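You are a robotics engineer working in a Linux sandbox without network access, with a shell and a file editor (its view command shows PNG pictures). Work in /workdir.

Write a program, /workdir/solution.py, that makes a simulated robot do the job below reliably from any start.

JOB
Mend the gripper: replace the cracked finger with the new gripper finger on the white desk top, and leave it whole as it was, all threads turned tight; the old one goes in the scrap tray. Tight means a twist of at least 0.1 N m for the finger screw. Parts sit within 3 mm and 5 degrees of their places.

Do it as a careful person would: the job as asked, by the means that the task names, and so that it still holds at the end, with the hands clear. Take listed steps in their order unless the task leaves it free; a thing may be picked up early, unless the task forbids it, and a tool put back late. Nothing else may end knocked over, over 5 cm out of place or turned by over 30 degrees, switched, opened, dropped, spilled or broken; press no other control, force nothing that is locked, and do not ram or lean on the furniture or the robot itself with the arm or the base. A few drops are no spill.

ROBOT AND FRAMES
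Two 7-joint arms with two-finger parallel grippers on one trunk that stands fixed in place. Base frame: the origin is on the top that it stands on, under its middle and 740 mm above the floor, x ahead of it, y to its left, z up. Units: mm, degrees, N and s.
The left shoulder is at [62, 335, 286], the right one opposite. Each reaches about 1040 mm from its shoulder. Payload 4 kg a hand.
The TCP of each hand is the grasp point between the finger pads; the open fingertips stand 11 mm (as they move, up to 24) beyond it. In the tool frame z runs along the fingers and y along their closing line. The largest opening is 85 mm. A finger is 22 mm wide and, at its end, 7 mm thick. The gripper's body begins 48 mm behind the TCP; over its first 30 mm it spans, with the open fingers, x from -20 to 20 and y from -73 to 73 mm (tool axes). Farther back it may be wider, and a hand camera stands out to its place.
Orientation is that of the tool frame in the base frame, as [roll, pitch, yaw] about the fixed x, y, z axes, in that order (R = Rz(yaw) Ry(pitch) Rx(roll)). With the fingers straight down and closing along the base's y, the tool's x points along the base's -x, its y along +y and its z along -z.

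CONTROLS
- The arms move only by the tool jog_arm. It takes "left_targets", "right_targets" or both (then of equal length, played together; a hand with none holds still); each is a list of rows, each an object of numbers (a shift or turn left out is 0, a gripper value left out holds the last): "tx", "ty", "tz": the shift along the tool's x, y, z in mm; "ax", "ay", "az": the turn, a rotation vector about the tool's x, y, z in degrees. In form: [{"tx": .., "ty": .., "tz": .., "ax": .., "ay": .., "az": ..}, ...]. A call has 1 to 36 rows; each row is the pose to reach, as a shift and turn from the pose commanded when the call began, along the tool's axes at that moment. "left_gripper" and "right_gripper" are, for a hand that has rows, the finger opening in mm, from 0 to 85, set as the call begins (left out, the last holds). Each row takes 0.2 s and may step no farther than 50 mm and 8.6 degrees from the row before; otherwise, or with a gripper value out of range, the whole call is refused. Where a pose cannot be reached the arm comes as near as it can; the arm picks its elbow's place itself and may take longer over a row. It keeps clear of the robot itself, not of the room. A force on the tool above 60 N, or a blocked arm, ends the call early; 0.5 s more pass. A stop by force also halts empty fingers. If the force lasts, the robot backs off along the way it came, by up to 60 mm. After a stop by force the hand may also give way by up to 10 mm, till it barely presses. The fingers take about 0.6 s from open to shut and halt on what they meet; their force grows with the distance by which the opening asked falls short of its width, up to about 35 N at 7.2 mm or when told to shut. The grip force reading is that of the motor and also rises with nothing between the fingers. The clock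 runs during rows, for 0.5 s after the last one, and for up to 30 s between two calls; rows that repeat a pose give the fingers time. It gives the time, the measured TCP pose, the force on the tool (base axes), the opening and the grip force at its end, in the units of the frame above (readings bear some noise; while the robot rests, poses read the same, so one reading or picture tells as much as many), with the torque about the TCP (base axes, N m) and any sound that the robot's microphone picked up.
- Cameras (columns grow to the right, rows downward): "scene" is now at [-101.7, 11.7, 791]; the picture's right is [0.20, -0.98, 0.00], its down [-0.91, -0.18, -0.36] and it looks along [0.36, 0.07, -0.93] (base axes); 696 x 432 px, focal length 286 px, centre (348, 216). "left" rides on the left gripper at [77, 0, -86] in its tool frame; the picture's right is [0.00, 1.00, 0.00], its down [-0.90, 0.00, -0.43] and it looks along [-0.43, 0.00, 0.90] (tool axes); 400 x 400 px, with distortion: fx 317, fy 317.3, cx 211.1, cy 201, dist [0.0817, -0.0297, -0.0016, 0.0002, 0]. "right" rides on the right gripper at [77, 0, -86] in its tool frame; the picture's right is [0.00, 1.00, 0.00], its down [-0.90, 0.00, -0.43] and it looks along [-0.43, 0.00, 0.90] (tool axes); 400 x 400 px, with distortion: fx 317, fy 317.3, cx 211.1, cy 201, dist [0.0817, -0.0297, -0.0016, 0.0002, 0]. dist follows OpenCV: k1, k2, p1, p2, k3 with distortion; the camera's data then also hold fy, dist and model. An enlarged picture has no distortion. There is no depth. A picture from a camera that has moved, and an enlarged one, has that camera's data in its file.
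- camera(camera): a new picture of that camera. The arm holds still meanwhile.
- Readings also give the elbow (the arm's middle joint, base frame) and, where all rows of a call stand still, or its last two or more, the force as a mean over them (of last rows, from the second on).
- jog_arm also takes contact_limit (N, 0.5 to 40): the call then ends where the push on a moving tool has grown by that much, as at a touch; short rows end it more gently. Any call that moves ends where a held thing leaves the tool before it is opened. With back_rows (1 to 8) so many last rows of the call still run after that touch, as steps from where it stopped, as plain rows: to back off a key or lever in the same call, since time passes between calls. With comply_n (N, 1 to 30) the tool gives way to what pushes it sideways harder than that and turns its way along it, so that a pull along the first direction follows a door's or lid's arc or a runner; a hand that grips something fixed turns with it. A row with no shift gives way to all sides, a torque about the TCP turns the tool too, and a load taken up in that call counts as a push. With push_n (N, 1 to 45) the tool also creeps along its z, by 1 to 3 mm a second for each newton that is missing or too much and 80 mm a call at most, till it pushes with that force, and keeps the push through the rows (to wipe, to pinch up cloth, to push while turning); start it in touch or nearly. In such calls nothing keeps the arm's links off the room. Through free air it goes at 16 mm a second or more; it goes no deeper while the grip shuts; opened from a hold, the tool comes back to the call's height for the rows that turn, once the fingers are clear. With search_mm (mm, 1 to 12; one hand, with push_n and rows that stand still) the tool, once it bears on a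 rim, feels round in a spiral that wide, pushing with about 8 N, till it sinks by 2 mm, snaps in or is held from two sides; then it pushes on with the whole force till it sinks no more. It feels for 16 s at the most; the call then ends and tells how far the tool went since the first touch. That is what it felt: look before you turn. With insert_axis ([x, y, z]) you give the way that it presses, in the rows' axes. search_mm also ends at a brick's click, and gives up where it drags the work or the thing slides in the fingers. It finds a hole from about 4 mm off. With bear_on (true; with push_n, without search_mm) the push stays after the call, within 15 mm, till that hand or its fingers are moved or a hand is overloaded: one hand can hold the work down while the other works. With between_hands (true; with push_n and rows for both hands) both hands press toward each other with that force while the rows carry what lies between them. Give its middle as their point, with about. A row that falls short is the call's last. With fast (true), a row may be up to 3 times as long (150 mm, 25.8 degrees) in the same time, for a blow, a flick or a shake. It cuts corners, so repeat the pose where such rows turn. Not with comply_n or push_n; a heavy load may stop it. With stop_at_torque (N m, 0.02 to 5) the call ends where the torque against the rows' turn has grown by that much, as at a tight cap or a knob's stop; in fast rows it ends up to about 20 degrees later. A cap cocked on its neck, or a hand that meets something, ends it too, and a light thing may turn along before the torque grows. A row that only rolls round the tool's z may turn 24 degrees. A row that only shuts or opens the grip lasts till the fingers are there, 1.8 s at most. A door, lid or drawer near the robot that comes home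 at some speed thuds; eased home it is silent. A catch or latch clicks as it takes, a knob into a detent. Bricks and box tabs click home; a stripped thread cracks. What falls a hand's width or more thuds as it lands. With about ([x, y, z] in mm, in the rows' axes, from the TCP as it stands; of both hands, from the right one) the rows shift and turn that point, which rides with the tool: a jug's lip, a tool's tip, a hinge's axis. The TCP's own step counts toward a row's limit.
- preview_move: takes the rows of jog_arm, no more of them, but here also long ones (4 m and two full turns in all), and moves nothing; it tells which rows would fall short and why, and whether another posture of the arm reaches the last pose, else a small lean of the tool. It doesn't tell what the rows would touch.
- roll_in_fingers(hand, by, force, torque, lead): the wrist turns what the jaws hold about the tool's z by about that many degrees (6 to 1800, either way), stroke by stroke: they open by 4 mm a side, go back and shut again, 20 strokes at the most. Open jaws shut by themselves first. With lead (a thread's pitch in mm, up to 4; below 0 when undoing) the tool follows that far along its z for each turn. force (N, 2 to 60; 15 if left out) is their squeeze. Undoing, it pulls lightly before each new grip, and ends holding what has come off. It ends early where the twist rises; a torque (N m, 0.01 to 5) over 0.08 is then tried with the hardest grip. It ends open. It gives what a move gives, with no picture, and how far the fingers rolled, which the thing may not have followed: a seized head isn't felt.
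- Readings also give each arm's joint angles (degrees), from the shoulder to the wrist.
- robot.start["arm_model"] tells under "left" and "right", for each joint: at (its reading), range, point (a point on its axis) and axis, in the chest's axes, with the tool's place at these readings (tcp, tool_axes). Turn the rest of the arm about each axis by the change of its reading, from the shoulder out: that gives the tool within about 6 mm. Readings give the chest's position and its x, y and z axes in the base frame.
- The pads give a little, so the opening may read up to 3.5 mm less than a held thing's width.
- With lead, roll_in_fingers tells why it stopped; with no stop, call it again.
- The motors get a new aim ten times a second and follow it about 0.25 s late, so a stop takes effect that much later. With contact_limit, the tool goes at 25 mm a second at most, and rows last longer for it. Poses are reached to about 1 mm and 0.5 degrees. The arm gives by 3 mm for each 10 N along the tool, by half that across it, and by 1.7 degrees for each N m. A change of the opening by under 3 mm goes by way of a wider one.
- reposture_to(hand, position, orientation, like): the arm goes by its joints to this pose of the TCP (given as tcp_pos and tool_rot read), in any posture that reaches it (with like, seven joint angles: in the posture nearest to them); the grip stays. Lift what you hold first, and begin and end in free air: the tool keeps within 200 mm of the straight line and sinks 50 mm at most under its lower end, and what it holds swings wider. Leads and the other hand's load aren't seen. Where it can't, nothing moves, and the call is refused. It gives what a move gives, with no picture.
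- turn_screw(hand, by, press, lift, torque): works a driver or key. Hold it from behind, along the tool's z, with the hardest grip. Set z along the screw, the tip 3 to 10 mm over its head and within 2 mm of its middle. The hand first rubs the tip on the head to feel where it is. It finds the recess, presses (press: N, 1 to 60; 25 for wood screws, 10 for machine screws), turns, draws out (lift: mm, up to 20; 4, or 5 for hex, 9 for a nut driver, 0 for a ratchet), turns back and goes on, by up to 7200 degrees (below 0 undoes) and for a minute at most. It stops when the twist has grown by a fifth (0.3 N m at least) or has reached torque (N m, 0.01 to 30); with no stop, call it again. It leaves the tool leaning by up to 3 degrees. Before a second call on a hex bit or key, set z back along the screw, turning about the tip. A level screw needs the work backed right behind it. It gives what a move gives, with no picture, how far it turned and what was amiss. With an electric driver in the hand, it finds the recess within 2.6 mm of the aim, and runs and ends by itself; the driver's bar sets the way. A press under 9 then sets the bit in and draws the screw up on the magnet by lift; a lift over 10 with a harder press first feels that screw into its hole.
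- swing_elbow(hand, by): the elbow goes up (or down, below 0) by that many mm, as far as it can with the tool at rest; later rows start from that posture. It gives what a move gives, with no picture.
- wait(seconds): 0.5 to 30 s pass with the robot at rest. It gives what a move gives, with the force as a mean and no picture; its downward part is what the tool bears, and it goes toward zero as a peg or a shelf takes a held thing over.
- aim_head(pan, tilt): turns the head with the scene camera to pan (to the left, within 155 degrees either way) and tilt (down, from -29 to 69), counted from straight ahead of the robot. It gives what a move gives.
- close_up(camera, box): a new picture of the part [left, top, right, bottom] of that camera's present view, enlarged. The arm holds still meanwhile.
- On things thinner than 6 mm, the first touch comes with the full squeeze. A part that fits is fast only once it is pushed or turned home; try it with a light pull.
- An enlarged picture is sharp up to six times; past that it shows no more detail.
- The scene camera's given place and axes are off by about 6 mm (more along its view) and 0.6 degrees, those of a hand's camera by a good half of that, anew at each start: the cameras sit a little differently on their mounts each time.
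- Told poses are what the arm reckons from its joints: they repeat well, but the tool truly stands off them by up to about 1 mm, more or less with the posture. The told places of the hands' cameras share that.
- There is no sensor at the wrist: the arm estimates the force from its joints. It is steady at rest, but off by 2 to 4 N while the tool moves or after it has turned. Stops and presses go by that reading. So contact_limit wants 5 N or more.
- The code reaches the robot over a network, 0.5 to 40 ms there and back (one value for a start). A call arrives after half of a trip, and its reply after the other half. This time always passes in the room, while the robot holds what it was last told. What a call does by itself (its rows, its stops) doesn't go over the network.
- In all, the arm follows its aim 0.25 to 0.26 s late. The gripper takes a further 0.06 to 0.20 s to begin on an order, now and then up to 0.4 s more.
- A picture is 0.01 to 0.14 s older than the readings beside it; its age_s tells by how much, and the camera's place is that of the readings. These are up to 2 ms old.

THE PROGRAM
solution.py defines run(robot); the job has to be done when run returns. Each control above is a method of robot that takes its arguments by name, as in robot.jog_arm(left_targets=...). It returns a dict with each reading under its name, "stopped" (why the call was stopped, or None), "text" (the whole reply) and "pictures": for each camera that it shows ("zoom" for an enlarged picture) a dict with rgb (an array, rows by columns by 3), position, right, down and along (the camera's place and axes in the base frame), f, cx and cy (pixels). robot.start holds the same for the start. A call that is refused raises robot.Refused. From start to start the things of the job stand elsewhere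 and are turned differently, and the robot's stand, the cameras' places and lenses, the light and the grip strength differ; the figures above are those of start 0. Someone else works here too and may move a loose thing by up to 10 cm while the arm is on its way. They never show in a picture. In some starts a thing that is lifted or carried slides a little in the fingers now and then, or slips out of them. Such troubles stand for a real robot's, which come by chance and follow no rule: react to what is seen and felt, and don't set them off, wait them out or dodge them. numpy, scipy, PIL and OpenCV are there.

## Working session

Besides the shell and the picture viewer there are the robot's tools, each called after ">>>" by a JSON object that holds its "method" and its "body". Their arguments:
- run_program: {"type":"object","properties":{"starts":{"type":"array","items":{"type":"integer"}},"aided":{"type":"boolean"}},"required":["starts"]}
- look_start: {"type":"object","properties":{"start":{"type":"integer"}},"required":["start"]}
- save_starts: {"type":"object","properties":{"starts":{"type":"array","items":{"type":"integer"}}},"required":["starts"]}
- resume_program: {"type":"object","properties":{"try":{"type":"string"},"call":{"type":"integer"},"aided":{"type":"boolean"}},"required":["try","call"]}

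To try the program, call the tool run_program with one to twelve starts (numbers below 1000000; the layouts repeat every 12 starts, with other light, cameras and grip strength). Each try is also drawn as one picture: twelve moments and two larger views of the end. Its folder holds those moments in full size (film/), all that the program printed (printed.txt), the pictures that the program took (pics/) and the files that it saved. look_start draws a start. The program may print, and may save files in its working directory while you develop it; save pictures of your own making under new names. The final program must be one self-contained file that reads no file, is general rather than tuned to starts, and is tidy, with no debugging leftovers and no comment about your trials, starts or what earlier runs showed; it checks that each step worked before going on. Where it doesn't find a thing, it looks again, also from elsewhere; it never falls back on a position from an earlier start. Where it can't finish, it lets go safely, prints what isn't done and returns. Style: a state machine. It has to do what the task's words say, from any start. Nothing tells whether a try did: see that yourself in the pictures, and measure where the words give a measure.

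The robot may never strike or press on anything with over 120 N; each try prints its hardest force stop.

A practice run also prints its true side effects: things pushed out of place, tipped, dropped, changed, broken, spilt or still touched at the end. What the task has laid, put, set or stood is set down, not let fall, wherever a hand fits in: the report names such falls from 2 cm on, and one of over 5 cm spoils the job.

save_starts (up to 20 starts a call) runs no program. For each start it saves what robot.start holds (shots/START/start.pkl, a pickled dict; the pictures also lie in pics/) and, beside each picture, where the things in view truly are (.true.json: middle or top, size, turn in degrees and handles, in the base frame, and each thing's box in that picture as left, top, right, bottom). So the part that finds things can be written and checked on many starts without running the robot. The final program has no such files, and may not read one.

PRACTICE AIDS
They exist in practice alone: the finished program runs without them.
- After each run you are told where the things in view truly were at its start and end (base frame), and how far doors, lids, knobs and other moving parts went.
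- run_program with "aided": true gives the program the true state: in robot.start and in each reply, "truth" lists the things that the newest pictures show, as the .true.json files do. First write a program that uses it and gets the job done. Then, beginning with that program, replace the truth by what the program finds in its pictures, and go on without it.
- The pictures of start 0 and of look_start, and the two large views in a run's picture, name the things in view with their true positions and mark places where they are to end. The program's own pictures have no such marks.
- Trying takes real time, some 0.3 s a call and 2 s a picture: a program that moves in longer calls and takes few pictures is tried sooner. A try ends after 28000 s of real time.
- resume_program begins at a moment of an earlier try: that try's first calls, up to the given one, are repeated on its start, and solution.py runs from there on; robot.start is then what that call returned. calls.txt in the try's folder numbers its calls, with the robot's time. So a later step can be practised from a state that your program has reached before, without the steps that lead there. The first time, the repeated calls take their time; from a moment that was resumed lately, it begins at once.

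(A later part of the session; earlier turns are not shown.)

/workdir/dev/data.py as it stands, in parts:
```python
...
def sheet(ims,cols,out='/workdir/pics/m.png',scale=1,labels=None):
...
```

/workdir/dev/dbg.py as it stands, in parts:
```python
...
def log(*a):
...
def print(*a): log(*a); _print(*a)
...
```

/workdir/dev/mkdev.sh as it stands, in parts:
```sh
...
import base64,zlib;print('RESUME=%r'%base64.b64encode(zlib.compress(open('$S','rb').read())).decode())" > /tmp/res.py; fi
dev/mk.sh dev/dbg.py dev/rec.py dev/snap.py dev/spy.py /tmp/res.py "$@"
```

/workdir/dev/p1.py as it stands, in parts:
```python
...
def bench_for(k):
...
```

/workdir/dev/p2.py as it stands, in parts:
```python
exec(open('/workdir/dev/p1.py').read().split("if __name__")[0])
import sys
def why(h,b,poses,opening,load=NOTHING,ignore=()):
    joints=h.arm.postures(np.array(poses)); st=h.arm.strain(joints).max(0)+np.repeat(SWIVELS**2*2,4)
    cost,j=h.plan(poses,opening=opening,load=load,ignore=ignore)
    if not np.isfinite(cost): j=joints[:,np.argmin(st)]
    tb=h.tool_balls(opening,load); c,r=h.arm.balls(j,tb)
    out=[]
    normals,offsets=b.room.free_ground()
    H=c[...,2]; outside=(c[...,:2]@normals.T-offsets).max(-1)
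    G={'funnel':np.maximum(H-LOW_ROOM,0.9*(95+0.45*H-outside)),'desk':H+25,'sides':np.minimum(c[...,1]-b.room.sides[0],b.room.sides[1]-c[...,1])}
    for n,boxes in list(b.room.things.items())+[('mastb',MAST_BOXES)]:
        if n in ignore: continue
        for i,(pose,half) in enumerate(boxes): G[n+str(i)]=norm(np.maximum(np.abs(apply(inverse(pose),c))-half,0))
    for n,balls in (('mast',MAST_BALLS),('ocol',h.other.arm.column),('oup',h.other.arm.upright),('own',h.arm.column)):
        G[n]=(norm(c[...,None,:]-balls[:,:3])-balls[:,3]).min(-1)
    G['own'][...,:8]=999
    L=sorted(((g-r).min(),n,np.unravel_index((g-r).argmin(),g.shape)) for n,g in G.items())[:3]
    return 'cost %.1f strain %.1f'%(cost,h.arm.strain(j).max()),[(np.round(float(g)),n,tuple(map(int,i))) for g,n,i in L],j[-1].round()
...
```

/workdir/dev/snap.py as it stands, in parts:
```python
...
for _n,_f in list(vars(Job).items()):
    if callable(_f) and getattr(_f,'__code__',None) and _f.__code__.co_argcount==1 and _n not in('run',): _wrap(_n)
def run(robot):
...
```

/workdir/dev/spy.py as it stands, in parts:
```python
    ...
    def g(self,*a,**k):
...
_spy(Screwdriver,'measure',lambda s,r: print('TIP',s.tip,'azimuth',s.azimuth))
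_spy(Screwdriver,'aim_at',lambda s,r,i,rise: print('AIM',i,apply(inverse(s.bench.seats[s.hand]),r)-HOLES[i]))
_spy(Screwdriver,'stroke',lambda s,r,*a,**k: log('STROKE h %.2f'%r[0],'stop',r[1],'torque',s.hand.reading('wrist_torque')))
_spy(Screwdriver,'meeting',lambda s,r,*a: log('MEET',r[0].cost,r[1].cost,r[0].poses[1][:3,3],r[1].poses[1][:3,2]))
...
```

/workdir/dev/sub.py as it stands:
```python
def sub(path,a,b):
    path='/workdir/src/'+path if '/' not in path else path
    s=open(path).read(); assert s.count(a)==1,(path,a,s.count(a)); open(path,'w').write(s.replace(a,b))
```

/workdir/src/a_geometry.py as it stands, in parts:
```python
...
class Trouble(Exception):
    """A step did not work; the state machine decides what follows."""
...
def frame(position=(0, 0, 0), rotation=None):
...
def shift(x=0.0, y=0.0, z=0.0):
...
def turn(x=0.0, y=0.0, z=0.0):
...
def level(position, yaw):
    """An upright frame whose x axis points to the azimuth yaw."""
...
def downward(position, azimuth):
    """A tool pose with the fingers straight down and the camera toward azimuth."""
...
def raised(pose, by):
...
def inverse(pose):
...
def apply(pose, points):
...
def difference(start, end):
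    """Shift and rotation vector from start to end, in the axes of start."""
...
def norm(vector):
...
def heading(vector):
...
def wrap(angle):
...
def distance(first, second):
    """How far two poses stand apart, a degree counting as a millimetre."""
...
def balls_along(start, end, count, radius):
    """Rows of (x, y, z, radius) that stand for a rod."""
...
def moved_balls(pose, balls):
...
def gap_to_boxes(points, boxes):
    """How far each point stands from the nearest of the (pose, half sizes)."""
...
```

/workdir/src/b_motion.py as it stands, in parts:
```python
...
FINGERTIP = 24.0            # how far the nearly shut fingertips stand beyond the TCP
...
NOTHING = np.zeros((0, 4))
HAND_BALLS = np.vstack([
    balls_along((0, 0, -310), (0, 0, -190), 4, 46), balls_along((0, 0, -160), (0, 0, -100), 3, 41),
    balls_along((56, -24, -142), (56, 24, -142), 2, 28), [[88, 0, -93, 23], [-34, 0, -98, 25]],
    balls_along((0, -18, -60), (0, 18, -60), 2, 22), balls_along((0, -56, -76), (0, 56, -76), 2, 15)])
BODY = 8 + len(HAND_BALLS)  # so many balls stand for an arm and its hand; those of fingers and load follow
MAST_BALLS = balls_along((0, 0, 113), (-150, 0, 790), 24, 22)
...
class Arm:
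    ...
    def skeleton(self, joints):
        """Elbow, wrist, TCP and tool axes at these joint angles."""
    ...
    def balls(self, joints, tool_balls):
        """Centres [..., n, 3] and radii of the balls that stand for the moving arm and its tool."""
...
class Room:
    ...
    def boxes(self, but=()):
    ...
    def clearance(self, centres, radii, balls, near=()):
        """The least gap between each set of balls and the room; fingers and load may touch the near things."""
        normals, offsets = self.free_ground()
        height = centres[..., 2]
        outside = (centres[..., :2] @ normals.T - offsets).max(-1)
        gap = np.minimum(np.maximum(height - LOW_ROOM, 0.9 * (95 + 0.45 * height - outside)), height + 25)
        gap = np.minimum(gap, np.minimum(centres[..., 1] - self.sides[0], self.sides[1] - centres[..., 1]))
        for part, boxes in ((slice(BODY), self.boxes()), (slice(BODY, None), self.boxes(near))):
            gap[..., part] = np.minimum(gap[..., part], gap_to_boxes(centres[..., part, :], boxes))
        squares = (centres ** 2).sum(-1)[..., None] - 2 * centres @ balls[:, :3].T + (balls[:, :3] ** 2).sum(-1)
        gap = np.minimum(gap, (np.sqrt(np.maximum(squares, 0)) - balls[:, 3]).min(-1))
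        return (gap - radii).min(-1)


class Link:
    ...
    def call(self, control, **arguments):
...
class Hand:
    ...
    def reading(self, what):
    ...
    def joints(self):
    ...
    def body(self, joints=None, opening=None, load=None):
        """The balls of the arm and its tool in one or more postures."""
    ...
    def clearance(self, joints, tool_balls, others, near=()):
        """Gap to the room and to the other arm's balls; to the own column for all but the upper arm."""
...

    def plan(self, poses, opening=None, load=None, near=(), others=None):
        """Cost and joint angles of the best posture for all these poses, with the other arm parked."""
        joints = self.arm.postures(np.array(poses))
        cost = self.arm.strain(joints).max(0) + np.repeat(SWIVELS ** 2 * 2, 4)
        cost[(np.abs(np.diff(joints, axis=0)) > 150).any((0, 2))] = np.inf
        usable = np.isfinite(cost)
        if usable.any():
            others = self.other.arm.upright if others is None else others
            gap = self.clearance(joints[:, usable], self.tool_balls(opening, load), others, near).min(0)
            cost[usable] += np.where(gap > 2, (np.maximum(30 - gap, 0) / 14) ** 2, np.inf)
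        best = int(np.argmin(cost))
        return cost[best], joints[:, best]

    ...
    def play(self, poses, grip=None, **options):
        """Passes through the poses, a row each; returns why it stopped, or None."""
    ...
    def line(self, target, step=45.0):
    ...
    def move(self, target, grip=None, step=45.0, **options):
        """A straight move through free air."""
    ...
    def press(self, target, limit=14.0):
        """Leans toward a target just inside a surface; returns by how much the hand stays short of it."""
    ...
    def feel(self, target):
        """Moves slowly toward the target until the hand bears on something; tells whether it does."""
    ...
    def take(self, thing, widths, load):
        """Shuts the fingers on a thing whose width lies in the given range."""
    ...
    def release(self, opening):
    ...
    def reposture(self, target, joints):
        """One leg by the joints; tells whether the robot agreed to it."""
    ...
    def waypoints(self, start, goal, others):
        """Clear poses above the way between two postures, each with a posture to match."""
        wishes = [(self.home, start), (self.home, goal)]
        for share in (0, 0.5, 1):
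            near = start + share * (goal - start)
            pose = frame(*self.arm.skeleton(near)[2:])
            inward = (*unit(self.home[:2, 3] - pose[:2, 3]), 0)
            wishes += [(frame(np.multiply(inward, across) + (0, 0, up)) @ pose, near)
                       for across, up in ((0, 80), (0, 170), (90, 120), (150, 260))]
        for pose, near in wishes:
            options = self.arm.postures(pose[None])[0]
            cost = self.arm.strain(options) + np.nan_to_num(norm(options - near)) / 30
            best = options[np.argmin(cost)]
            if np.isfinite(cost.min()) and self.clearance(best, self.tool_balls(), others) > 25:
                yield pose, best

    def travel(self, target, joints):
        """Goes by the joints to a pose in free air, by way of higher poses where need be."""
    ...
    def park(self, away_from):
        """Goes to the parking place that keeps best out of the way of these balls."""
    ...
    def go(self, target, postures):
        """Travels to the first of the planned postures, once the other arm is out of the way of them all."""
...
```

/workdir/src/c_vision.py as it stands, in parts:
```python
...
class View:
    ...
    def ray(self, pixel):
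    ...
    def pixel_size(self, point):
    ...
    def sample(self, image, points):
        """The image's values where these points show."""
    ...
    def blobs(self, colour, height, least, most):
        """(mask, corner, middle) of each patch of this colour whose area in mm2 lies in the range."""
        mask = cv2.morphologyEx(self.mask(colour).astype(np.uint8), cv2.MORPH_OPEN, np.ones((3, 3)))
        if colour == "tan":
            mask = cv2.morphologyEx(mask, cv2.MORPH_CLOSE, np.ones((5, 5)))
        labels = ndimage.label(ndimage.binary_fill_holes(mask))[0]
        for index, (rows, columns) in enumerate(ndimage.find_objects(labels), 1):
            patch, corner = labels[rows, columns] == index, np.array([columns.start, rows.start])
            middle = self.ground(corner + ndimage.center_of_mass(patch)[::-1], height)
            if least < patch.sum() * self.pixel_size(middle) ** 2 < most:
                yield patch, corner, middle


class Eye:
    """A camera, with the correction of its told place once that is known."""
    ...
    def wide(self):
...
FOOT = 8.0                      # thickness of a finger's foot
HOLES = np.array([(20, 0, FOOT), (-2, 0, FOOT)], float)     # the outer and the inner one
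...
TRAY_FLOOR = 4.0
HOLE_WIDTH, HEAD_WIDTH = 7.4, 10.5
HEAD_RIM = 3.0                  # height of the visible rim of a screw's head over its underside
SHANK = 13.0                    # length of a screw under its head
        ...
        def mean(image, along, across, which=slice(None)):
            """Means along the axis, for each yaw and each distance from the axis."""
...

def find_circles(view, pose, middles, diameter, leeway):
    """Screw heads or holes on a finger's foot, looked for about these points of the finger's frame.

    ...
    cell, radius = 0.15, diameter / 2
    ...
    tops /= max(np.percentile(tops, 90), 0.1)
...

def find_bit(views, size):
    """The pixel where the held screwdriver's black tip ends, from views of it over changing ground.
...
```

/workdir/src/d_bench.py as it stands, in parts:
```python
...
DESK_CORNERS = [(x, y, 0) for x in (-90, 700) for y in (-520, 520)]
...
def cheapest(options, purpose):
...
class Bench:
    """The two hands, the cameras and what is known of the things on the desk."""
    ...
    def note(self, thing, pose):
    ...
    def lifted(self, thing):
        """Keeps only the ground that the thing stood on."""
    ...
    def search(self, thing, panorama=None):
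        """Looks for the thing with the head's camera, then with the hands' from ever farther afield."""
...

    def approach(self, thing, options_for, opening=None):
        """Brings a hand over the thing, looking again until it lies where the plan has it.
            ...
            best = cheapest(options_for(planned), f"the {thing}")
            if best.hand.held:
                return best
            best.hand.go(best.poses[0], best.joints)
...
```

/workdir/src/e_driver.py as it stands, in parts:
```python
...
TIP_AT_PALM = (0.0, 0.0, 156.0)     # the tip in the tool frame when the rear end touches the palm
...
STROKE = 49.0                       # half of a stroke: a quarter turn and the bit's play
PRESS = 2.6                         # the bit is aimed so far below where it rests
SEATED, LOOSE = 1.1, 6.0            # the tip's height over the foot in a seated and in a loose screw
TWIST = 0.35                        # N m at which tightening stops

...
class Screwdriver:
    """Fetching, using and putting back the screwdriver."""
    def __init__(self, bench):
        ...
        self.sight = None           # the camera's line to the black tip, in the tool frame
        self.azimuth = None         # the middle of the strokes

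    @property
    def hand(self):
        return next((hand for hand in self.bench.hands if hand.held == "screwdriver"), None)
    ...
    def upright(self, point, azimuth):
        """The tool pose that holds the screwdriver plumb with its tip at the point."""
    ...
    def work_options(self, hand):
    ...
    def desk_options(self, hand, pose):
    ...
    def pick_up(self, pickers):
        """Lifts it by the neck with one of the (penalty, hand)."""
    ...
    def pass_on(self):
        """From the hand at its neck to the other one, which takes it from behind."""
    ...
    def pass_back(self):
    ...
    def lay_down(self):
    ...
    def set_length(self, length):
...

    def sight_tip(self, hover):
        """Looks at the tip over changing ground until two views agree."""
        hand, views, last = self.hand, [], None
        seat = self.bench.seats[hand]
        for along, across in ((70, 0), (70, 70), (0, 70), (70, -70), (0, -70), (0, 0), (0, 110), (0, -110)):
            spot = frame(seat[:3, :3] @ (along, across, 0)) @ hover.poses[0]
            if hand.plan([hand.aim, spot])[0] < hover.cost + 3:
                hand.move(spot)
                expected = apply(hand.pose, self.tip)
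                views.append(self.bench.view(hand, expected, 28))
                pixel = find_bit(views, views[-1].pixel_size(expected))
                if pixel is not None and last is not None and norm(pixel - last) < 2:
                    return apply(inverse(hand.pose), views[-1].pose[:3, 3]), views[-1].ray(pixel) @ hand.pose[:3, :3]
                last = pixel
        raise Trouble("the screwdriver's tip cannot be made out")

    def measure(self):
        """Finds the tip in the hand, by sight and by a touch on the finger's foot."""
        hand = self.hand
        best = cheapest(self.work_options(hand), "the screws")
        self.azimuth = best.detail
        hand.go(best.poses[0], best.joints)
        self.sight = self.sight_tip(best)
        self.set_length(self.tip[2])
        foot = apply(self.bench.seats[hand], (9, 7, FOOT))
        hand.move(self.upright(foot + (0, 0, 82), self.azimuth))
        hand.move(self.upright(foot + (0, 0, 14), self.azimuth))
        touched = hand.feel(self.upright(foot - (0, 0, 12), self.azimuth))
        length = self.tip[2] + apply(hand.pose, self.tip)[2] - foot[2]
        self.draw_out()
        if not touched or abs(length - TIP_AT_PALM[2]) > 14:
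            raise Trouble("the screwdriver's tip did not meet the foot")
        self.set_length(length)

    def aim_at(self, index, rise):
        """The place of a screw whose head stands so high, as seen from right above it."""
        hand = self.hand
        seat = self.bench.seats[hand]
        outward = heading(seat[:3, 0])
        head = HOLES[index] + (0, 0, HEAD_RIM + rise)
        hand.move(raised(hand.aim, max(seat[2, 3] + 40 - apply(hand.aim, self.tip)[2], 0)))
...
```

```bash
cd /workdir; python3 - <<'E'
exec(open('/workdir/dev/sub.py').read())
s=open('src/e_driver.py').read()
i=s.index('    def sight_tip(self, hover):')
s=s[:i]+'''    def sight_tip(self, hover):
        """Looks at the tip over bare desk until two views agree."""
        hand, views, last = self.hand, [], None
        offsets = sorted(itertools.product(range(-180, 181, 45), repeat=2), key=norm)
        for spot in (shift(*offset) @ hover.poses[0] for offset in offsets):
            tip, camera = apply(spot, [self.tip, self.bench.eyes[hand].mount[:3, 3]])
            behind = np.linspace(tip, tip + (tip - camera) * tip[2] / (camera - tip)[2], 20)
            if gap_to_boxes(behind, self.bench.room.boxes()).min() < 12 or hand.plan([hand.aim, spot])[0] > hover.cost + 4:
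                continue
            hand.move(spot)
            views.append(self.bench.view(hand, apply(hand.pose, self.tip), 28))
            pixel = find_bit(views, views[-1].pixel_size(tip))
            if pixel is not None and last is not None and norm(pixel - last) < 2:
                return apply(inverse(hand.pose), views[-1].pose[:3, 3]), views[-1].ray(pixel) @ hand.pose[:3, :3]
            if len(views) == 6:
                break
            last = pixel
        raise Trouble("the screwdriver's tip cannot be made out")

    def measure(self):
        """Finds the tip in the hand, by sight and by a touch on the finger's foot."""
        hand = self.hand
        best = cheapest(self.work_options(hand), "the screws")
        self.azimuth = best.detail
        hand.go(best.poses[0], best.joints)
        self.sight = self.sight_tip(best)
        self.set_length(self.tip[2])
        foot = apply(self.bench.seats[hand], (9, 7, FOOT))
        hand.move(self.upright(foot + (0, 0, 82), self.azimuth))
        hand.move(self.upright(foot + (0, 0, 14), self.azimuth))
        touched = hand.feel(self.upright(foot - (0, 0, 12), self.azimuth))
        length = self.tip[2] + apply(hand.pose, self.tip)[2] - foot[2]
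        self.draw_out()
        if not touched or abs(length - TIP_AT_PALM[2]) > 14:
            raise Trouble("the screwdriver's tip did not meet the foot")
        self.set_length(length)

    def aim_at(self, index):
        """Finds a screw's place by looking at it with the tip right above it."""
        hand = self.hand
        seat = self.bench.seats[hand]
        outward = heading(seat[:3, 0])
        rim = np.array([0, 0, HEAD_RIM + self.heights[index] - SEATED])
        head = HOLES[index] + rim
        hand.move(raised(hand.aim, max(seat[2, 3] + 40 - apply(hand.aim, self.tip)[2], 0)))
        hand.move(self.upright(apply(seat, head + (0, 0, 32)), outward + np.clip(wrap(self.azimuth - outward), -100, 100)))
        places, clearness = find_circles(self.bench.view(hand, apply(seat, head), 20), seat, [head], HEAD_WIDTH, 3)
        if clearness[0] < 0.25:
            raise Trouble("a screw's head is not where it should be")
        self.place = places[0] - rim

    def over_screw(self, rise, swing):
        return self.upright(self.place + (0, 0, rise), self.azimuth + swing)

    def tip_offset(self, pose):
        return apply(pose, self.tip) - self.place

    def straighten_arm(self):
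        """Brings the elbow back where the strokes have let it wander toward something."""
        hand, pose = self.hand, raised(self.hand.aim, 30)
        postures = hand.plan([pose], near=["seat"])[1]
        now, planned = (hand.elbow_room(joints) for joints in (hand.joints, postures[0]))
        if now < min(60, planned - 15):
            hand.move(pose)
            hand.reposture(pose, postures[0])

    def set_in(self, height, swing):
        """Lifts the bit, turns it back to this angle and sets it into the recess."""
        hand = self.hand
        now = wrap(heading(hand.aim[:3, 0]) - self.azimuth)
        back = np.linspace(now, swing, int(abs(now - swing) / 8.3) + 2)
        poses = hand.line(self.over_screw(height + 5, now), 12) + [self.over_screw(height + 5.5, angle) for angle in back]
        for nudge in NUDGES:
            stopped = hand.play(poses)
            aside = shift(*nudge - (self.tip_offset(hand.pose) - self.tip_offset(hand.aim))[:2])
            if stopped or hand.play([aside @ self.over_screw(height + rise, swing) for rise in (1, -PRESS)]):
                raise Trouble("the screwdriver met something on its way into the screw")
            if self.tip_offset(hand.pose)[2] < height + 2.1:
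                self.place[:2] += nudge
                return
            poses = [raised(hand.aim, PRESS + 5.5), self.over_screw(height + 5.5, swing)]
        raise Trouble("the screwdriver does not find the recess")

    def centre(self, poses):
        """Corrects the tip and the screw's place by poses in which the recess held the tip."""
        slopes = np.vstack([np.c_[-pose[:2, :2], np.eye(2)] for pose in poses] + [np.eye(4)])
        offsets = np.concatenate([self.tip_offset(pose)[:2] for pose in poses] + [np.zeros(4)])
        change = np.linalg.lstsq(slopes, offsets, rcond=None)[0]
        self.tip[:2] += change[:2]
        self.place[:2] += change[2:]

    def stroke(self, index, way, **options):
        """A quarter turn of a screw (way 1 undoes, -1 tightens); tells whether the turn was stopped."""
        hand, height = self.hand, self.heights[index]
        self.straighten_arm()
        self.set_in(height, -way * STROKE)
        entered = hand.pose
        turning = [self.over_screw(height - PRESS, way * angle) for angle in np.linspace(-STROKE, STROKE, 13)[1:]]
        stopped = hand.play(turning, **options)
        self.heights[index] = np.clip(self.tip_offset(hand.pose)[2], SEATED - 1, min(height + 1, LOOSE + 1))
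        if not stopped:
            self.centre([entered, hand.pose])
        return stopped is not None

    def draw_out(self):
        self.hand.move(raised(self.hand.pose, 30))

    def undo(self, index):
        """Turns a screw out until it rises no more."""
        self.aim_at(index)
        history = []
        while len(history) < 6 or np.mean(history[-3:]) - np.mean(history[-6:-3]) > 0.25 or history[-1] < LOOSE - 1:
            if len(history) > 10 and history[-1] - history[-10] < 0.5:
                raise Trouble("the screw does not come up")
            self.stroke(index, 1)
            history.append(self.heights[index])
        self.draw_out()

    def run_in(self, index, until):
        """Turns a screw in until the tip is down to that height, or until it is tight; tells whether it is."""
        self.aim_at(index)
        history, stops = [], 0
        while stops < 2 and self.heights[index] > until:
            if len(history) > 10 and history[-10] - history[-1] < 0.5:
                raise Trouble("the screw does not go in")
            stops += self.stroke(index, -1, stop_at_torque=TWIST) and self.heights[index] < SEATED + 0.8
            history.append(self.heights[index])
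        self.draw_out()
        return stops == 2
'''
open('src/e_driver.py','w').write(s)
sub('e_driver.py','''SEATED, LOOSE = 1.1, 6.0            # the tip's height over the foot in a seated and in a loose screw
''','''SEATED, LOOSE = 0.8, 5.3            # the tip's height over the foot in a seated and in a loose screw
NUDGES = np.array([(0, 0)] + [turn(z=angle)[:2, 0] * reach for reach in (1.6, 3) for angle in range(0, 360, 60)])
''')
sub('e_driver.py','''        self.azimuth = None         # the middle of the strokes
''','''        self.azimuth = None         # the middle of the strokes
        self.place = None           # where the axis of the screw being turned meets the foot
        self.heights = [SEATED, SEATED]     # of the tip over the foot, in each screw
''')
sub('b_motion.py','''    def plan(self, poses,''','''    def elbow_room(self, joints):
        """The gap between the arm's two long links and all else."""
        centres, radii = self.arm.balls(joints, HAND_BALLS)
        return self.room.clearance(centres[:8], radii[:8], np.vstack([MAST_BALLS, self.other.arm.column, self.other.body()]))

    def plan(self, poses,''')
sub('b_motion.py','''            near = start + share * (goal - start)
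            pose = frame(*self.arm.skeleton(near)[2:])''','''            like = start + share * (goal - start)
            pose = frame(*self.arm.skeleton(like)[2:])''')
sub('b_motion.py','(0, 0, up)) @ pose, near)','(0, 0, up)) @ pose, like)')
sub('b_motion.py','for pose, near in wishes','for pose, like in wishes')
sub('b_motion.py','norm(options - near)','norm(options - like)')
sub('b_motion.py','''        for part, boxes in ((slice(BODY), self.boxes()), (slice(BODY, None), self.boxes(near))):
            gap[..., part] = np.minimum(gap[..., part], gap_to_boxes(centres[..., part, :], boxes))
''','''        gap = np.minimum(gap, gap_to_boxes(centres, self.boxes(but=near)))
        if near:
            gap[..., :BODY] = np.minimum(gap[..., :BODY], gap_to_boxes(centres[..., :BODY, :], self.boxes()))
''')
E
cat > src/f_job.py <<'E'

# ---------------------------------------------------------------- the job

FINGER_BALLS = np.vstack([balls_along((-22, 0, 4), (22, 0, 4), 3, 14), [[-22, 0, 28, 15]]])
FINGER_OPEN, SCREW_OPEN = 38.0, 22.0        # openings with which a hand comes to these
SCREW_BALLS = np.array([[0, 0, 32, 6.0]])
STANDING = SHANK - FOOT     # a loose screw's head stands so high over the foot
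TRIES = 5


def finger_grasps():
    """(penalty, tool pose in a finger's frame) that takes its upright by the sides."""
    return [((lean / 28) ** 2 + azimuth / 360, shift(-25, 0, 60) @ turn(y=lean) @ downward((0, 0, 15), azimuth))
            for azimuth in (0, 180) for lean in (0, 15, -15, 30, -30, 45, 60)]


def pinches(index):
    """(penalty, tool pose in a finger's frame) that takes a loose screw by its head, clear of the upright."""
    return [(lean / 5 + azimuth / 180, frame(HOLES[index] + (aside, 0, rise)) @ turn(y=lean) @ downward((0, 0, FINGERTIP), azimuth))
            for azimuth in (0, 180) for lean, aside, rise in ((0, 3, 2), (12, 1, 4.1))]


def from_above(hand, at, opening, near, penalty=0.0, detail=None):
    """The way of a hand straight down to a pose."""
    return option(hand, [raised(at, 80), at], penalty, detail, opening=opening, load=NOTHING, near=near)


class Job:
    """The state machine. Each state does one step, checks it and returns the name of the next state."""

    def __init__(self, robot):
        self.bench = Bench(robot)
        self.driver = Screwdriver(self.bench)
        self.state = "rise"
        self.failures = Counter()
        self.grasp = None           # how the finger or screw in hand is held
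        self.done = set()           # the states whose work is done
        self.undone, self.moved, self.tight = set(), set(), set()       # screws

    def run(self):
        while self.state != "done":
            try:
                self.state = getattr(self, self.state)()
            except Trouble as trouble:
                print(f"{self.state}: {trouble}")
                raise

    def holder(self, thing):
        return next((hand for hand in self.bench.hands if hand.held == thing), None)

    def decide(self):
        """Chooses the next step by what the hands hold and by what is done."""
        for thing, state in (("old finger", "scrap_old_finger"), ("new finger", "fit_new_finger"), ("screw", "set_screw")):
            if self.holder(thing):
                return state
        steps = [("undo_screws", len(self.undone) == 2), ("take_old_finger", "scrap_old_finger" in self.done),
                 ("take_new_finger", "fit_new_finger" in self.done), ("align_new_finger", "align_new_finger" in self.done),
                 ("take_screw", len(self.moved) == 2), ("tighten_screws", len(self.tight) == 2), ("inspect", False)]
        state = next(state for state, done in steps if not done)
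        needs_driver = state in ("undo_screws", "tighten_screws")
        if self.driver.neck_grasp is not None:
            return "pass_driver" if needs_driver else "lay_driver"
        if not self.driver.hand and (needs_driver or self.driver.astray):
            return "pick_driver"
        return state

    def finished(self):
        self.done.add(self.state)
        return "decide"

    # getting to know the bench

    def rise(self):
        hands = self.bench.hands
        for hand in hands:
            hand.move(raised(hand.aim, max(0, hand.home[2, 3] - hand.aim[2, 3])))
        for hand in sorted(hands, key=lambda hand: -abs(hand.pose[1, 3])):
            hand.travel(hand.home, hand.plan([hand.home])[1][0])
        return "survey"

    def survey(self):
        bench = self.bench
        bench.link.call("aim_head", pan=0, tilt=69)
        panorama = bench.head.panorama(DESK_CORNERS)
        for eye in bench.eyes.values():
            eye.wide()
        for thing in ("seat", "tray", "new finger", "screwdriver"):
            if thing not in bench.places:
                bench.search(thing, panorama)
        return "calibrate"

    def calibrate(self):
        bench = self.bench
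        for hand in sorted(bench.hands, key=lambda hand: norm(bench.places["screwdriver"][:3, 3] - hand.arm.shoulder)):
            if hand not in bench.seats:
                bench.calibrate(hand)
        if not bench.seats:
            raise Trouble("no hand reaches the cracked finger")
        return "decide"

    # the screwdriver

    def pick_driver(self):
        def effort(worker):
            helping = [option.cost for _, grasp in pinches(0) if worker.other in self.bench.seats
                       for option in [self.at_seat(worker.other, grasp, SCREW_OPEN)]]
            return min(option.cost for option in self.driver.work_options(worker)) + min(helping + [8])

        self.driver.pick_up([(effort(hand), hand.other) for hand in self.bench.seats])
        return "decide"

    def pass_driver(self):
        self.driver.pass_on()
        return "decide"

    def pass_driver_back(self):
        self.driver.pass_back()
        return "lay_driver"

    def lay_driver(self):
        self.driver.lay_down()
        return "decide"

    def undo_screws(self):
        self.driver.measure()
        for index in sorted({0, 1} - self.undone):
            self.driver.undo(index)
            self.undone.add(index)
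        return "decide"

    def tighten_screws(self):
        self.driver.measure()
        for index, until in ((1, LOOSE - 2), (0, -np.inf), (1, -np.inf)):
            if index not in self.tight and self.driver.heights[index] > until and self.driver.run_in(index, until):
                self.tight.add(index)
        return "decide"

    # the fingers

    def at_seat(self, hand, grasp, opening):
        return from_above(hand, self.bench.seats[hand] @ grasp, opening, ["seat"])

    def transfers(self, source, grasps, opening, near):
        """The ways to take something at the source that also serve to put it on the seat."""
        for hand, (penalty, grasp) in itertools.product(self.bench.seats, grasps):
            at = source @ grasp
            here = option(hand, [at @ shift(z=-130), at, raised(at, 80)], penalty + hand.busy, grasp,
                          opening=opening, load=NOTHING, near=near)
            if np.isfinite(here.cost):
                yield here._replace(cost=here.cost + self.at_seat(hand, grasp, opening).cost)

    def tray_places(self, tray):
        """(cost of fetching its screws, pose) of the ways for the old finger to stand in the tray."""
        places = [level((*tray[:2, 3], TRAY_FLOOR), yaw) for yaw in range(0, 360, 30)]
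        return [(min((each.cost for each in self.transfers(place, pinches(1), SCREW_OPEN, ["tray"])), default=np.inf), place)
                for place in places]

    def take_finger(self, thing, hand, pose, grasp):
        hand.move(pose @ grasp @ shift(z=-28))
        hand.move(pose @ grasp, step=14)
        hand.take(thing, (19, 27), moved_balls(inverse(grasp), FINGER_BALLS))
        self.grasp = grasp

    def set_down(self, hand, at):
        """Lowers the held finger until it bears, and lets it go; returns how far above its aim it stood."""
        hand.move(raised(at, 14), step=25)
        short = hand.press(raised(at, -2), 10) - 2
        hand.move(raised(hand.pose, -0.5))
        hand.release(FINGER_OPEN)
        hand.move(raised(at, 60))
        return short

    def take_old_finger(self):
        bench = self.bench
        places = self.tray_places(bench.places["tray"])
        options = []
        for hand, (penalty, grasp) in itertools.product(bench.seats, finger_grasps()):
            here = self.at_seat(hand, grasp, FINGER_OPEN)
            there = min(from_above(hand, place @ grasp, FINGER_OPEN, ["tray"], cost).cost for cost, place in places)
            options.append(here._replace(cost=here.cost + there + penalty + hand.busy, detail=grasp))
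        best = cheapest(options, "the cracked finger")
        hand, grasp, at = best.hand, best.detail, best.poses[1]
        if hand.held:
            return "pass_driver_back"
        hand.go(best.poses[0], best.joints)
        hand.release(FINGER_OPEN)
        self.take_finger("old finger", hand, bench.seats[hand], grasp)
        if hand.press(raised(at, 14), 12) > 4:
            hand.move(at, step=3)
            hand.release(FINGER_OPEN)
            self.undone.clear()
            raise Trouble("a screw still holds the cracked finger")
        hand.move(raised(at, 80), step=20)
        return "scrap_old_finger"

    def scrap_old_finger(self):
        bench, hand = self.bench, self.holder("old finger")

        def options(tray):
            for cost, place in self.tray_places(tray):
                at = place @ self.grasp
                yield option(hand, [raised(at, 200), raised(at, 60), at], cost + distance(hand.pose, at) / 200, place,
                             load=NOTHING, near=["tray"])

        best = bench.approach("tray", options, carrying=True)
        place = level((*bench.places["tray"][:2, 3], TRAY_FLOOR), heading(best.detail[:3, 0]))
        print("short", self.set_down(hand, place @ self.grasp))
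        bench.note("old finger", place)
        return self.finished()

    def sight_foot(self, hand, pose, rise, width, leeway):
        """Looks at a finger's two holes or screws from above; returns their places and how clear they are."""
        middles = HOLES + (0, 0, rise)
        options = [option(hand, [above], distance(hand.pose, above) / 100 + lean / 12)
                   for azimuth in (-100, -50, 0, 50, 100) for lean in (0, 12)
                   for above in [pose @ turn(y=lean) @ downward((9, 0, 112), azimuth)]]
        best = cheapest(options, "look at the finger")
        hand.go(best.poses[0], best.joints)
        view = self.bench.view(hand, apply(pose, middles.mean(0)), 24 + leeway)
        return find_circles(view, pose, middles, width, leeway)

    def take_new_finger(self):
        bench = self.bench
        best = bench.approach("new finger", lambda pose: self.transfers(pose, finger_grasps(), FINGER_OPEN, ["new finger"]),
                              FINGER_OPEN)
        if best.hand.held:
            return "pass_driver_back"
        hand, grasp, seen = best.hand, best.detail, bench.places["new finger"]
        hand.move(seen @ grasp @ shift(z=-55))
        if (not bench.spot("new finger", bench.view(hand, apply(seen, (0, 0, 30)), 60))
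                or distance(seen, bench.places["new finger"]) > 12):
            raise Trouble("the new finger has been moved")
        self.take_finger("new finger", hand, bench.places["new finger"], grasp)
        bench.lifted("new finger")
        hand.move(raised(hand.aim, 80), step=20)
        return "fit_new_finger"

    def fit_new_finger(self):
        hand = self.holder("new finger")
        there = cheapest([self.at_seat(hand, self.grasp, FINGER_OPEN)], "the seat")
        hand.go(there.poses[0], there.joints)
        print("short", self.set_down(hand, there.poses[1]))
        return self.finished()

    def align_new_finger(self):
        best = cheapest([from_above(hand, seat @ grasp, FINGER_OPEN, ["seat"], penalty + hand.busy, grasp)
                         for hand, seat in self.bench.seats.items() for penalty, grasp in finger_grasps()], "the new finger")
        hand, grasp = best.hand, best.detail
        if hand.held:
            return "pass_driver_back"
        seat = self.bench.seats[hand]
        for _ in range(6):
            holes, clearness = self.sight_foot(hand, seat, 0, HOLE_WIDTH, 5)
            print("holes", apply(inverse(seat), holes) - HOLES, clearness)
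            if clearness.min() < 0.2:
                raise Trouble("the new finger's holes are not to be seen")
            if norm(holes - apply(seat, HOLES)).max() < 0.6:
                return self.finished()
            finger = level(holes.mean(0), heading(holes[0] - holes[1])) @ frame(-HOLES.mean(0))
            hand.travel(raised(finger @ grasp, 40), best.joints[0])
            hand.release(FINGER_OPEN)
            self.take_finger("new finger", hand, finger, grasp)
            held = inverse(finger) @ hand.pose
            hand.move(raised(seat @ held, 2))
            hand.press(raised(seat @ held, -1.5), 10)
            hand.release(FINGER_OPEN)
            hand.move(raised(hand.aim, 40))
        raise Trouble("the new finger does not come to lie over the threads")

    # the screws

    def take_screw(self):
        bench = self.bench
        index = min({0, 1} - self.moved)
        best = bench.approach("old finger", lambda pose: self.transfers(pose, pinches(index), SCREW_OPEN, ["old finger", "tray"]),
                              SCREW_OPEN)
        if best.hand.held:
            return "pass_driver_back"
        hand, grasp, finger = best.hand, best.detail, bench.places["old finger"]
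        heads, clearness = self.sight_foot(hand, finger, STANDING + HEAD_RIM, HEAD_WIDTH, 4)
        print("heads", apply(inverse(finger), heads) - HOLES, clearness)
        if clearness[index] < 0.25:
            raise Trouble("a screw is missing from the old finger")
        offset = heads[index] - apply(finger, HOLES[index] + (0, 0, STANDING + HEAD_RIM))
        at = frame(offset) @ finger @ grasp
        hand.travel(raised(at, 80), best.joints[2])
        hand.move(raised(at, 16))
        hand.move(at, step=6)
        hand.take("screw", (6, 13), SCREW_BALLS)
        self.grasp = grasp @ shift(x=difference(at, hand.pose)[0][0])
        hand.move(raised(hand.aim, 16), step=8)
        hand.move(raised(at, 80), step=25)
        return "set_screw"

    def set_screw(self):
        hand, index = self.holder("screw"), min({0, 1} - self.moved)
        there = cheapest([self.at_seat(hand, self.grasp, SCREW_OPEN)], "the seat")
        hand.go(there.poses[0], there.joints)
        at = there.poses[1]
        hand.move(raised(at, 14), step=25)
        for across, along in ((0, 0), (0, 0.9), (0, -0.9), (0.8, 0), (-0.8, 0), (0, 1.8), (0, -1.8), (0, 2.7), (0, -2.7)):
            aim = at @ shift(along, across)
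            hand.move(raised(aim, FOOT + 2.5))
            short = hand.press(raised(aim, FOOT - 3), 9)
            print("try", along, across, short)
            if short < 1.4:
                break
        else:
            raise Trouble("the screw does not find its hole")
        print("in", hand.press(raised(aim, -2), 9) - 2)
        hand.move(hand.pose)
        hand.release(SCREW_OPEN)
        hand.move(raised(aim, 90))
        self.moved.add(index)
        self.driver.heights[index] = LOOSE
        return "decide"

    def inspect(self):
        if self.driver.hand:
            return "pass_driver_back"
        for hand in self.bench.hands:
            hand.park(hand.other.body())
        return "done"


def run(robot):
    Job(robot).run()
E
python3 - <<'E'
exec(open('/workdir/dev/sub.py').read())
sub('d_bench.py','def approach(self, thing, options_for, opening=None):','def approach(self, thing, options_for, opening=None, carrying=False):')
sub('d_bench.py','''            if best.hand.held:
                return best''','''            if best.hand.held and not carrying:
                return best''')
sub('c_vision.py','''        if colour == "tan":
            mask = cv2.morphologyEx(mask, cv2.MORPH_CLOSE, np.ones((5, 5)))
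''','''        if colour == "tan":
            mask = cv2.morphologyEx(mask, cv2.MORPH_CLOSE, np.ones((5, 5)))
''')
sub('dev/spy.py'.replace('dev/','/workdir/dev/'),"lambda s,r,i,rise: print('AIM',i,apply(inverse(s.bench.seats[s.hand]),r)-HOLES[i]))","lambda s,r,i: print('AIM',i,apply(inverse(s.bench.seats[s.hand]),s.place)-HOLES[i]))")
sub('/workdir/dev/spy.py',"lambda s,r,*a,**k: log('STROKE h %.2f'%r[0],'stop',r[1],'torque',s.hand.reading('wrist_torque')))","lambda s,r,i,*a,**k: log('STROKE h %.2f'%s.heights[i],'stop',r,'swing %.0f'%wrap(heading(s.hand.pose[:3,0])-s.azimuth),'torque',s.hand.reading('wrist_torque'),'tip',s.tip,'place',apply(inverse(s.bench.seats[s.hand]),s.place)-HOLES[i],'room %.0f'%s.hand.elbow_room(s.hand.joints)))\n_spy(Screwdriver,'set_in',lambda s,r,*a: log('IN',s.tip_offset(s.hand.pose),'aim',s.tip_offset(s.hand.aim)))")
sub('/workdir/dev/snap.py',"if _n not in('run',)" if False else "_n not in('run',)","_n not in('run','decide','finished')")
E
cat > dev/p3.py <<'E'
exec(open('/workdir/dev/p2.py').read().split("if __name__=='__main__':\n  for k in (3")[0])
def L(g): return 'az%d lean %d'%(0 if g[1,1]<0 else 180,round(np.degrees(np.arctan2(-g[0,2],-g[2,2]))))
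for k in range(12):
    J,b=bench_for(k); t=time.time()
    if k in(2,3): del b.seats[b.hands[1]]
    d=J.driver
    def effort(worker):
        helping=[J.at_seat(worker.other,g,SCREW_OPEN).cost for _,g in pinches(0) if worker.other in b.seats]
        return min(o.cost for o in d.work_options(worker))+min(helping+[8])
    W={w:effort(w)+min(o.cost for o in d.desk_options(w.other,b.places['screwdriver'])) for w in b.seats}
    w=min(W,key=W.get); w.held='screwdriver'; b.lifted('screwdriver')
    places=J.tray_places(b.places['tray']); options=[]
    for hand,(penalty,grasp) in itertools.product(b.seats,finger_grasps()):
        here=J.at_seat(hand,grasp,FINGER_OPEN); there,pl=min(((from_above(hand,place@grasp,FINGER_OPEN,['tray'],cost).cost,place) for cost,place in places),key=lambda x:x[0])
        options.append(here._replace(cost=here.cost+there+penalty+hand.busy,detail=(grasp,pl)))
    o=min(options,key=lambda o:o.cost)
    n=min(J.transfers(b.places['new finger'],finger_grasps(),FINGER_OPEN,['new finger']),key=lambda o:o.cost,default=None)
    b.note('old finger',o.detail[1])
    S=[min(J.transfers(o.detail[1],pinches(i),SCREW_OPEN,['old finger','tray']),key=lambda o:o.cost) for i in (0,1)]
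    f=lambda o,g=None:'%s %.1f %s'%(o.hand.name[0],o.cost,L(o.detail if g is None else g)) if o else None
    print(k,'worker',w.name[0],{h.name[0]:round(float(c),1) for h,c in W.items()},'| old',f(o,o.detail[0]),'yaw %d'%heading(o.detail[1][:3,0]),'| new',f(n),'| screws',f(S[0]),f(S[1]),round(time.time()-t,1))
E
sed -i 's/ignore=ignore/near=ignore/' dev/p2.py; python3 dev/p3.py
```

```text
0 worker l {'l': 0.7, 'r': 3.9} | old r 12.9 az0 lean 30 yaw 150 | new r 1.4 az0 lean 15 | screws l 11.1 az0 lean 0 l 13.0 az0 lean 0 1.7
1 worker r {'l': 3.9, 'r': 0.8} | old l 9.9 az0 lean -15 yaw 119 | new l 3.2 az180 lean 15 | screws r 9.9 az0 lean 0 r 12.1 az0 lean 0 1.6
2 worker l {'l': 12.0} | old l 12.8 az0 lean 0 yaw 29 | new l 7.2 az0 lean 0 | screws l 9.8 az0 lean 0 l 11.5 az0 lean 0 1.0
3 worker l {'l': 13.8} | old l 13.0 az0 lean 0 yaw 29 | new l 5.1 az0 lean 0 | screws l 9.9 az0 lean 0 l 11.6 az0 lean 0 1.0
4 worker r {'l': 9.9, 'r': 1.0} | old l 4.3 az0 lean 15 yaw -59 | new l inf az180 lean 45 | screws l 5.1 az0 lean 0 l 7.2 az0 lean 12 1.7
5 worker r {'l': 5.1, 'r': 3.6} | old l 4.9 az0 lean 15 yaw -30 | new r 6.1 az180 lean 0 | screws l 6.3 az0 lean 12 l 7.6 az0 lean 12 1.8
6 worker r {'l': 11.7, 'r': 2.5} | old l 3.4 az0 lean 0 yaw -149 | new l 1.1 az0 lean 0 | screws l 4.5 az0 lean 0 l 6.9 az0 lean 0 2.0
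7 worker r {'l': 19.1, 'r': 3.6} | old l 5.9 az0 lean 15 yaw -30 | new l inf az0 lean 45 | screws l 6.6 az0 lean 12 l 8.0 az0 lean 12 1.7
8 worker r {'l': 2.5, 'r': 1.8} | old l 2.8 az0 lean 0 yaw -59 | new r 5.1 az0 lean 0 | screws l 4.1 az0 lean 0 l 6.5 az0 lean 0 2.2
9 worker r {'l': 3.2, 'r': 1.6} | old l 4.3 az0 lean 15 yaw -30 | new r 5.9 az180 lean -15 | screws l 5.5 az0 lean 0 l 7.3 az0 lean 12 1.9
10 worker l {'l': 0.9, 'r': 3.8} | old r 13.5 az0 lean 30 yaw 89 | new r 1.3 az0 lean 15 | screws l 11.3 az180 lean 0 l 14.4 az0 lean 0 1.7
11 worker l {'l': 0.7, 'r': 3.5} | old r 12.7 az0 lean -15 yaw -120 | new r 1.7 az0 lean 0 | screws l 11.0 az0 lean 0 l 13.0 az0 lean 0 1.7
```

```bash
cd /workdir; python3 - <<'E'
exec(open('/workdir/dev/sub.py').read())
sub('c_vision.py','''def find_circles(view''','''def find_bare(view):
    """Points of the desk with nothing but even, pale ground around them."""
    cell = 4
    grid = np.stack(np.meshgrid(np.arange(-100, 700, cell), np.arange(-500, 500, cell), [0], indexing="ij"), -1)[:, :, 0]
    light, redness, yellowness = (view.sample(image, grid) for image in (view.light, view.redness, view.yellowness))
    edges = ndimage.morphological_gradient(np.log(light), size=3)
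    pixels = view.pixels(grid)
    bare = ((light > 0.5) & (edges < 0.13) & (np.abs(redness) < 0.1) & (np.abs(yellowness) < 0.13)
            & (pixels > 0).all(-1) & (pixels < view.light.shape[::-1]).all(-1))
    room = cell * ndimage.distance_transform_edt(np.pad(bare, 1))[1:-1, 1:-1]
    return grid[::6, ::6][room[::6, ::6] > 48]


def find_circles(view''')
E
cat > dev/v5.py <<'E'
exec(open('/workdir/dev/env.py').read())
import sys
class Replay:
    def __init__(s,P): s.P=iter(P); s.robot=s; s.start=pickle.load(open('/workdir/shots/1/start.pkl','rb'))
    def call(s,c,**k): return {'pictures':{'zoom':next(s.P)}}
def pano(run,k=0):
    P=[p for p in load(run) if p['camera']=='scene'][5*k:5*k+5]
    return Eye('scene',Replay(P)).panorama([(x,y,0) for x in(-90,700) for y in(-520,520)])
if __name__=='__main__':
  ims=[]
  for r in sys.argv[1:]:
    v=pano(r); im=np.uint8(np.clip(v.rgb*190,0,255)); B=find_bare(v)
    for u in v.pixels(B): cv2.circle(im,tuple(map(int,u)),4,(0,0,255),-1)
    ims.append(im)
  sheet(ims,2,scale=0.62,labels=sys.argv[1:])
E
python3 dev/v5.py 038_start37 038_start39 038_start43 038_start47
```

```text
(no output)
```

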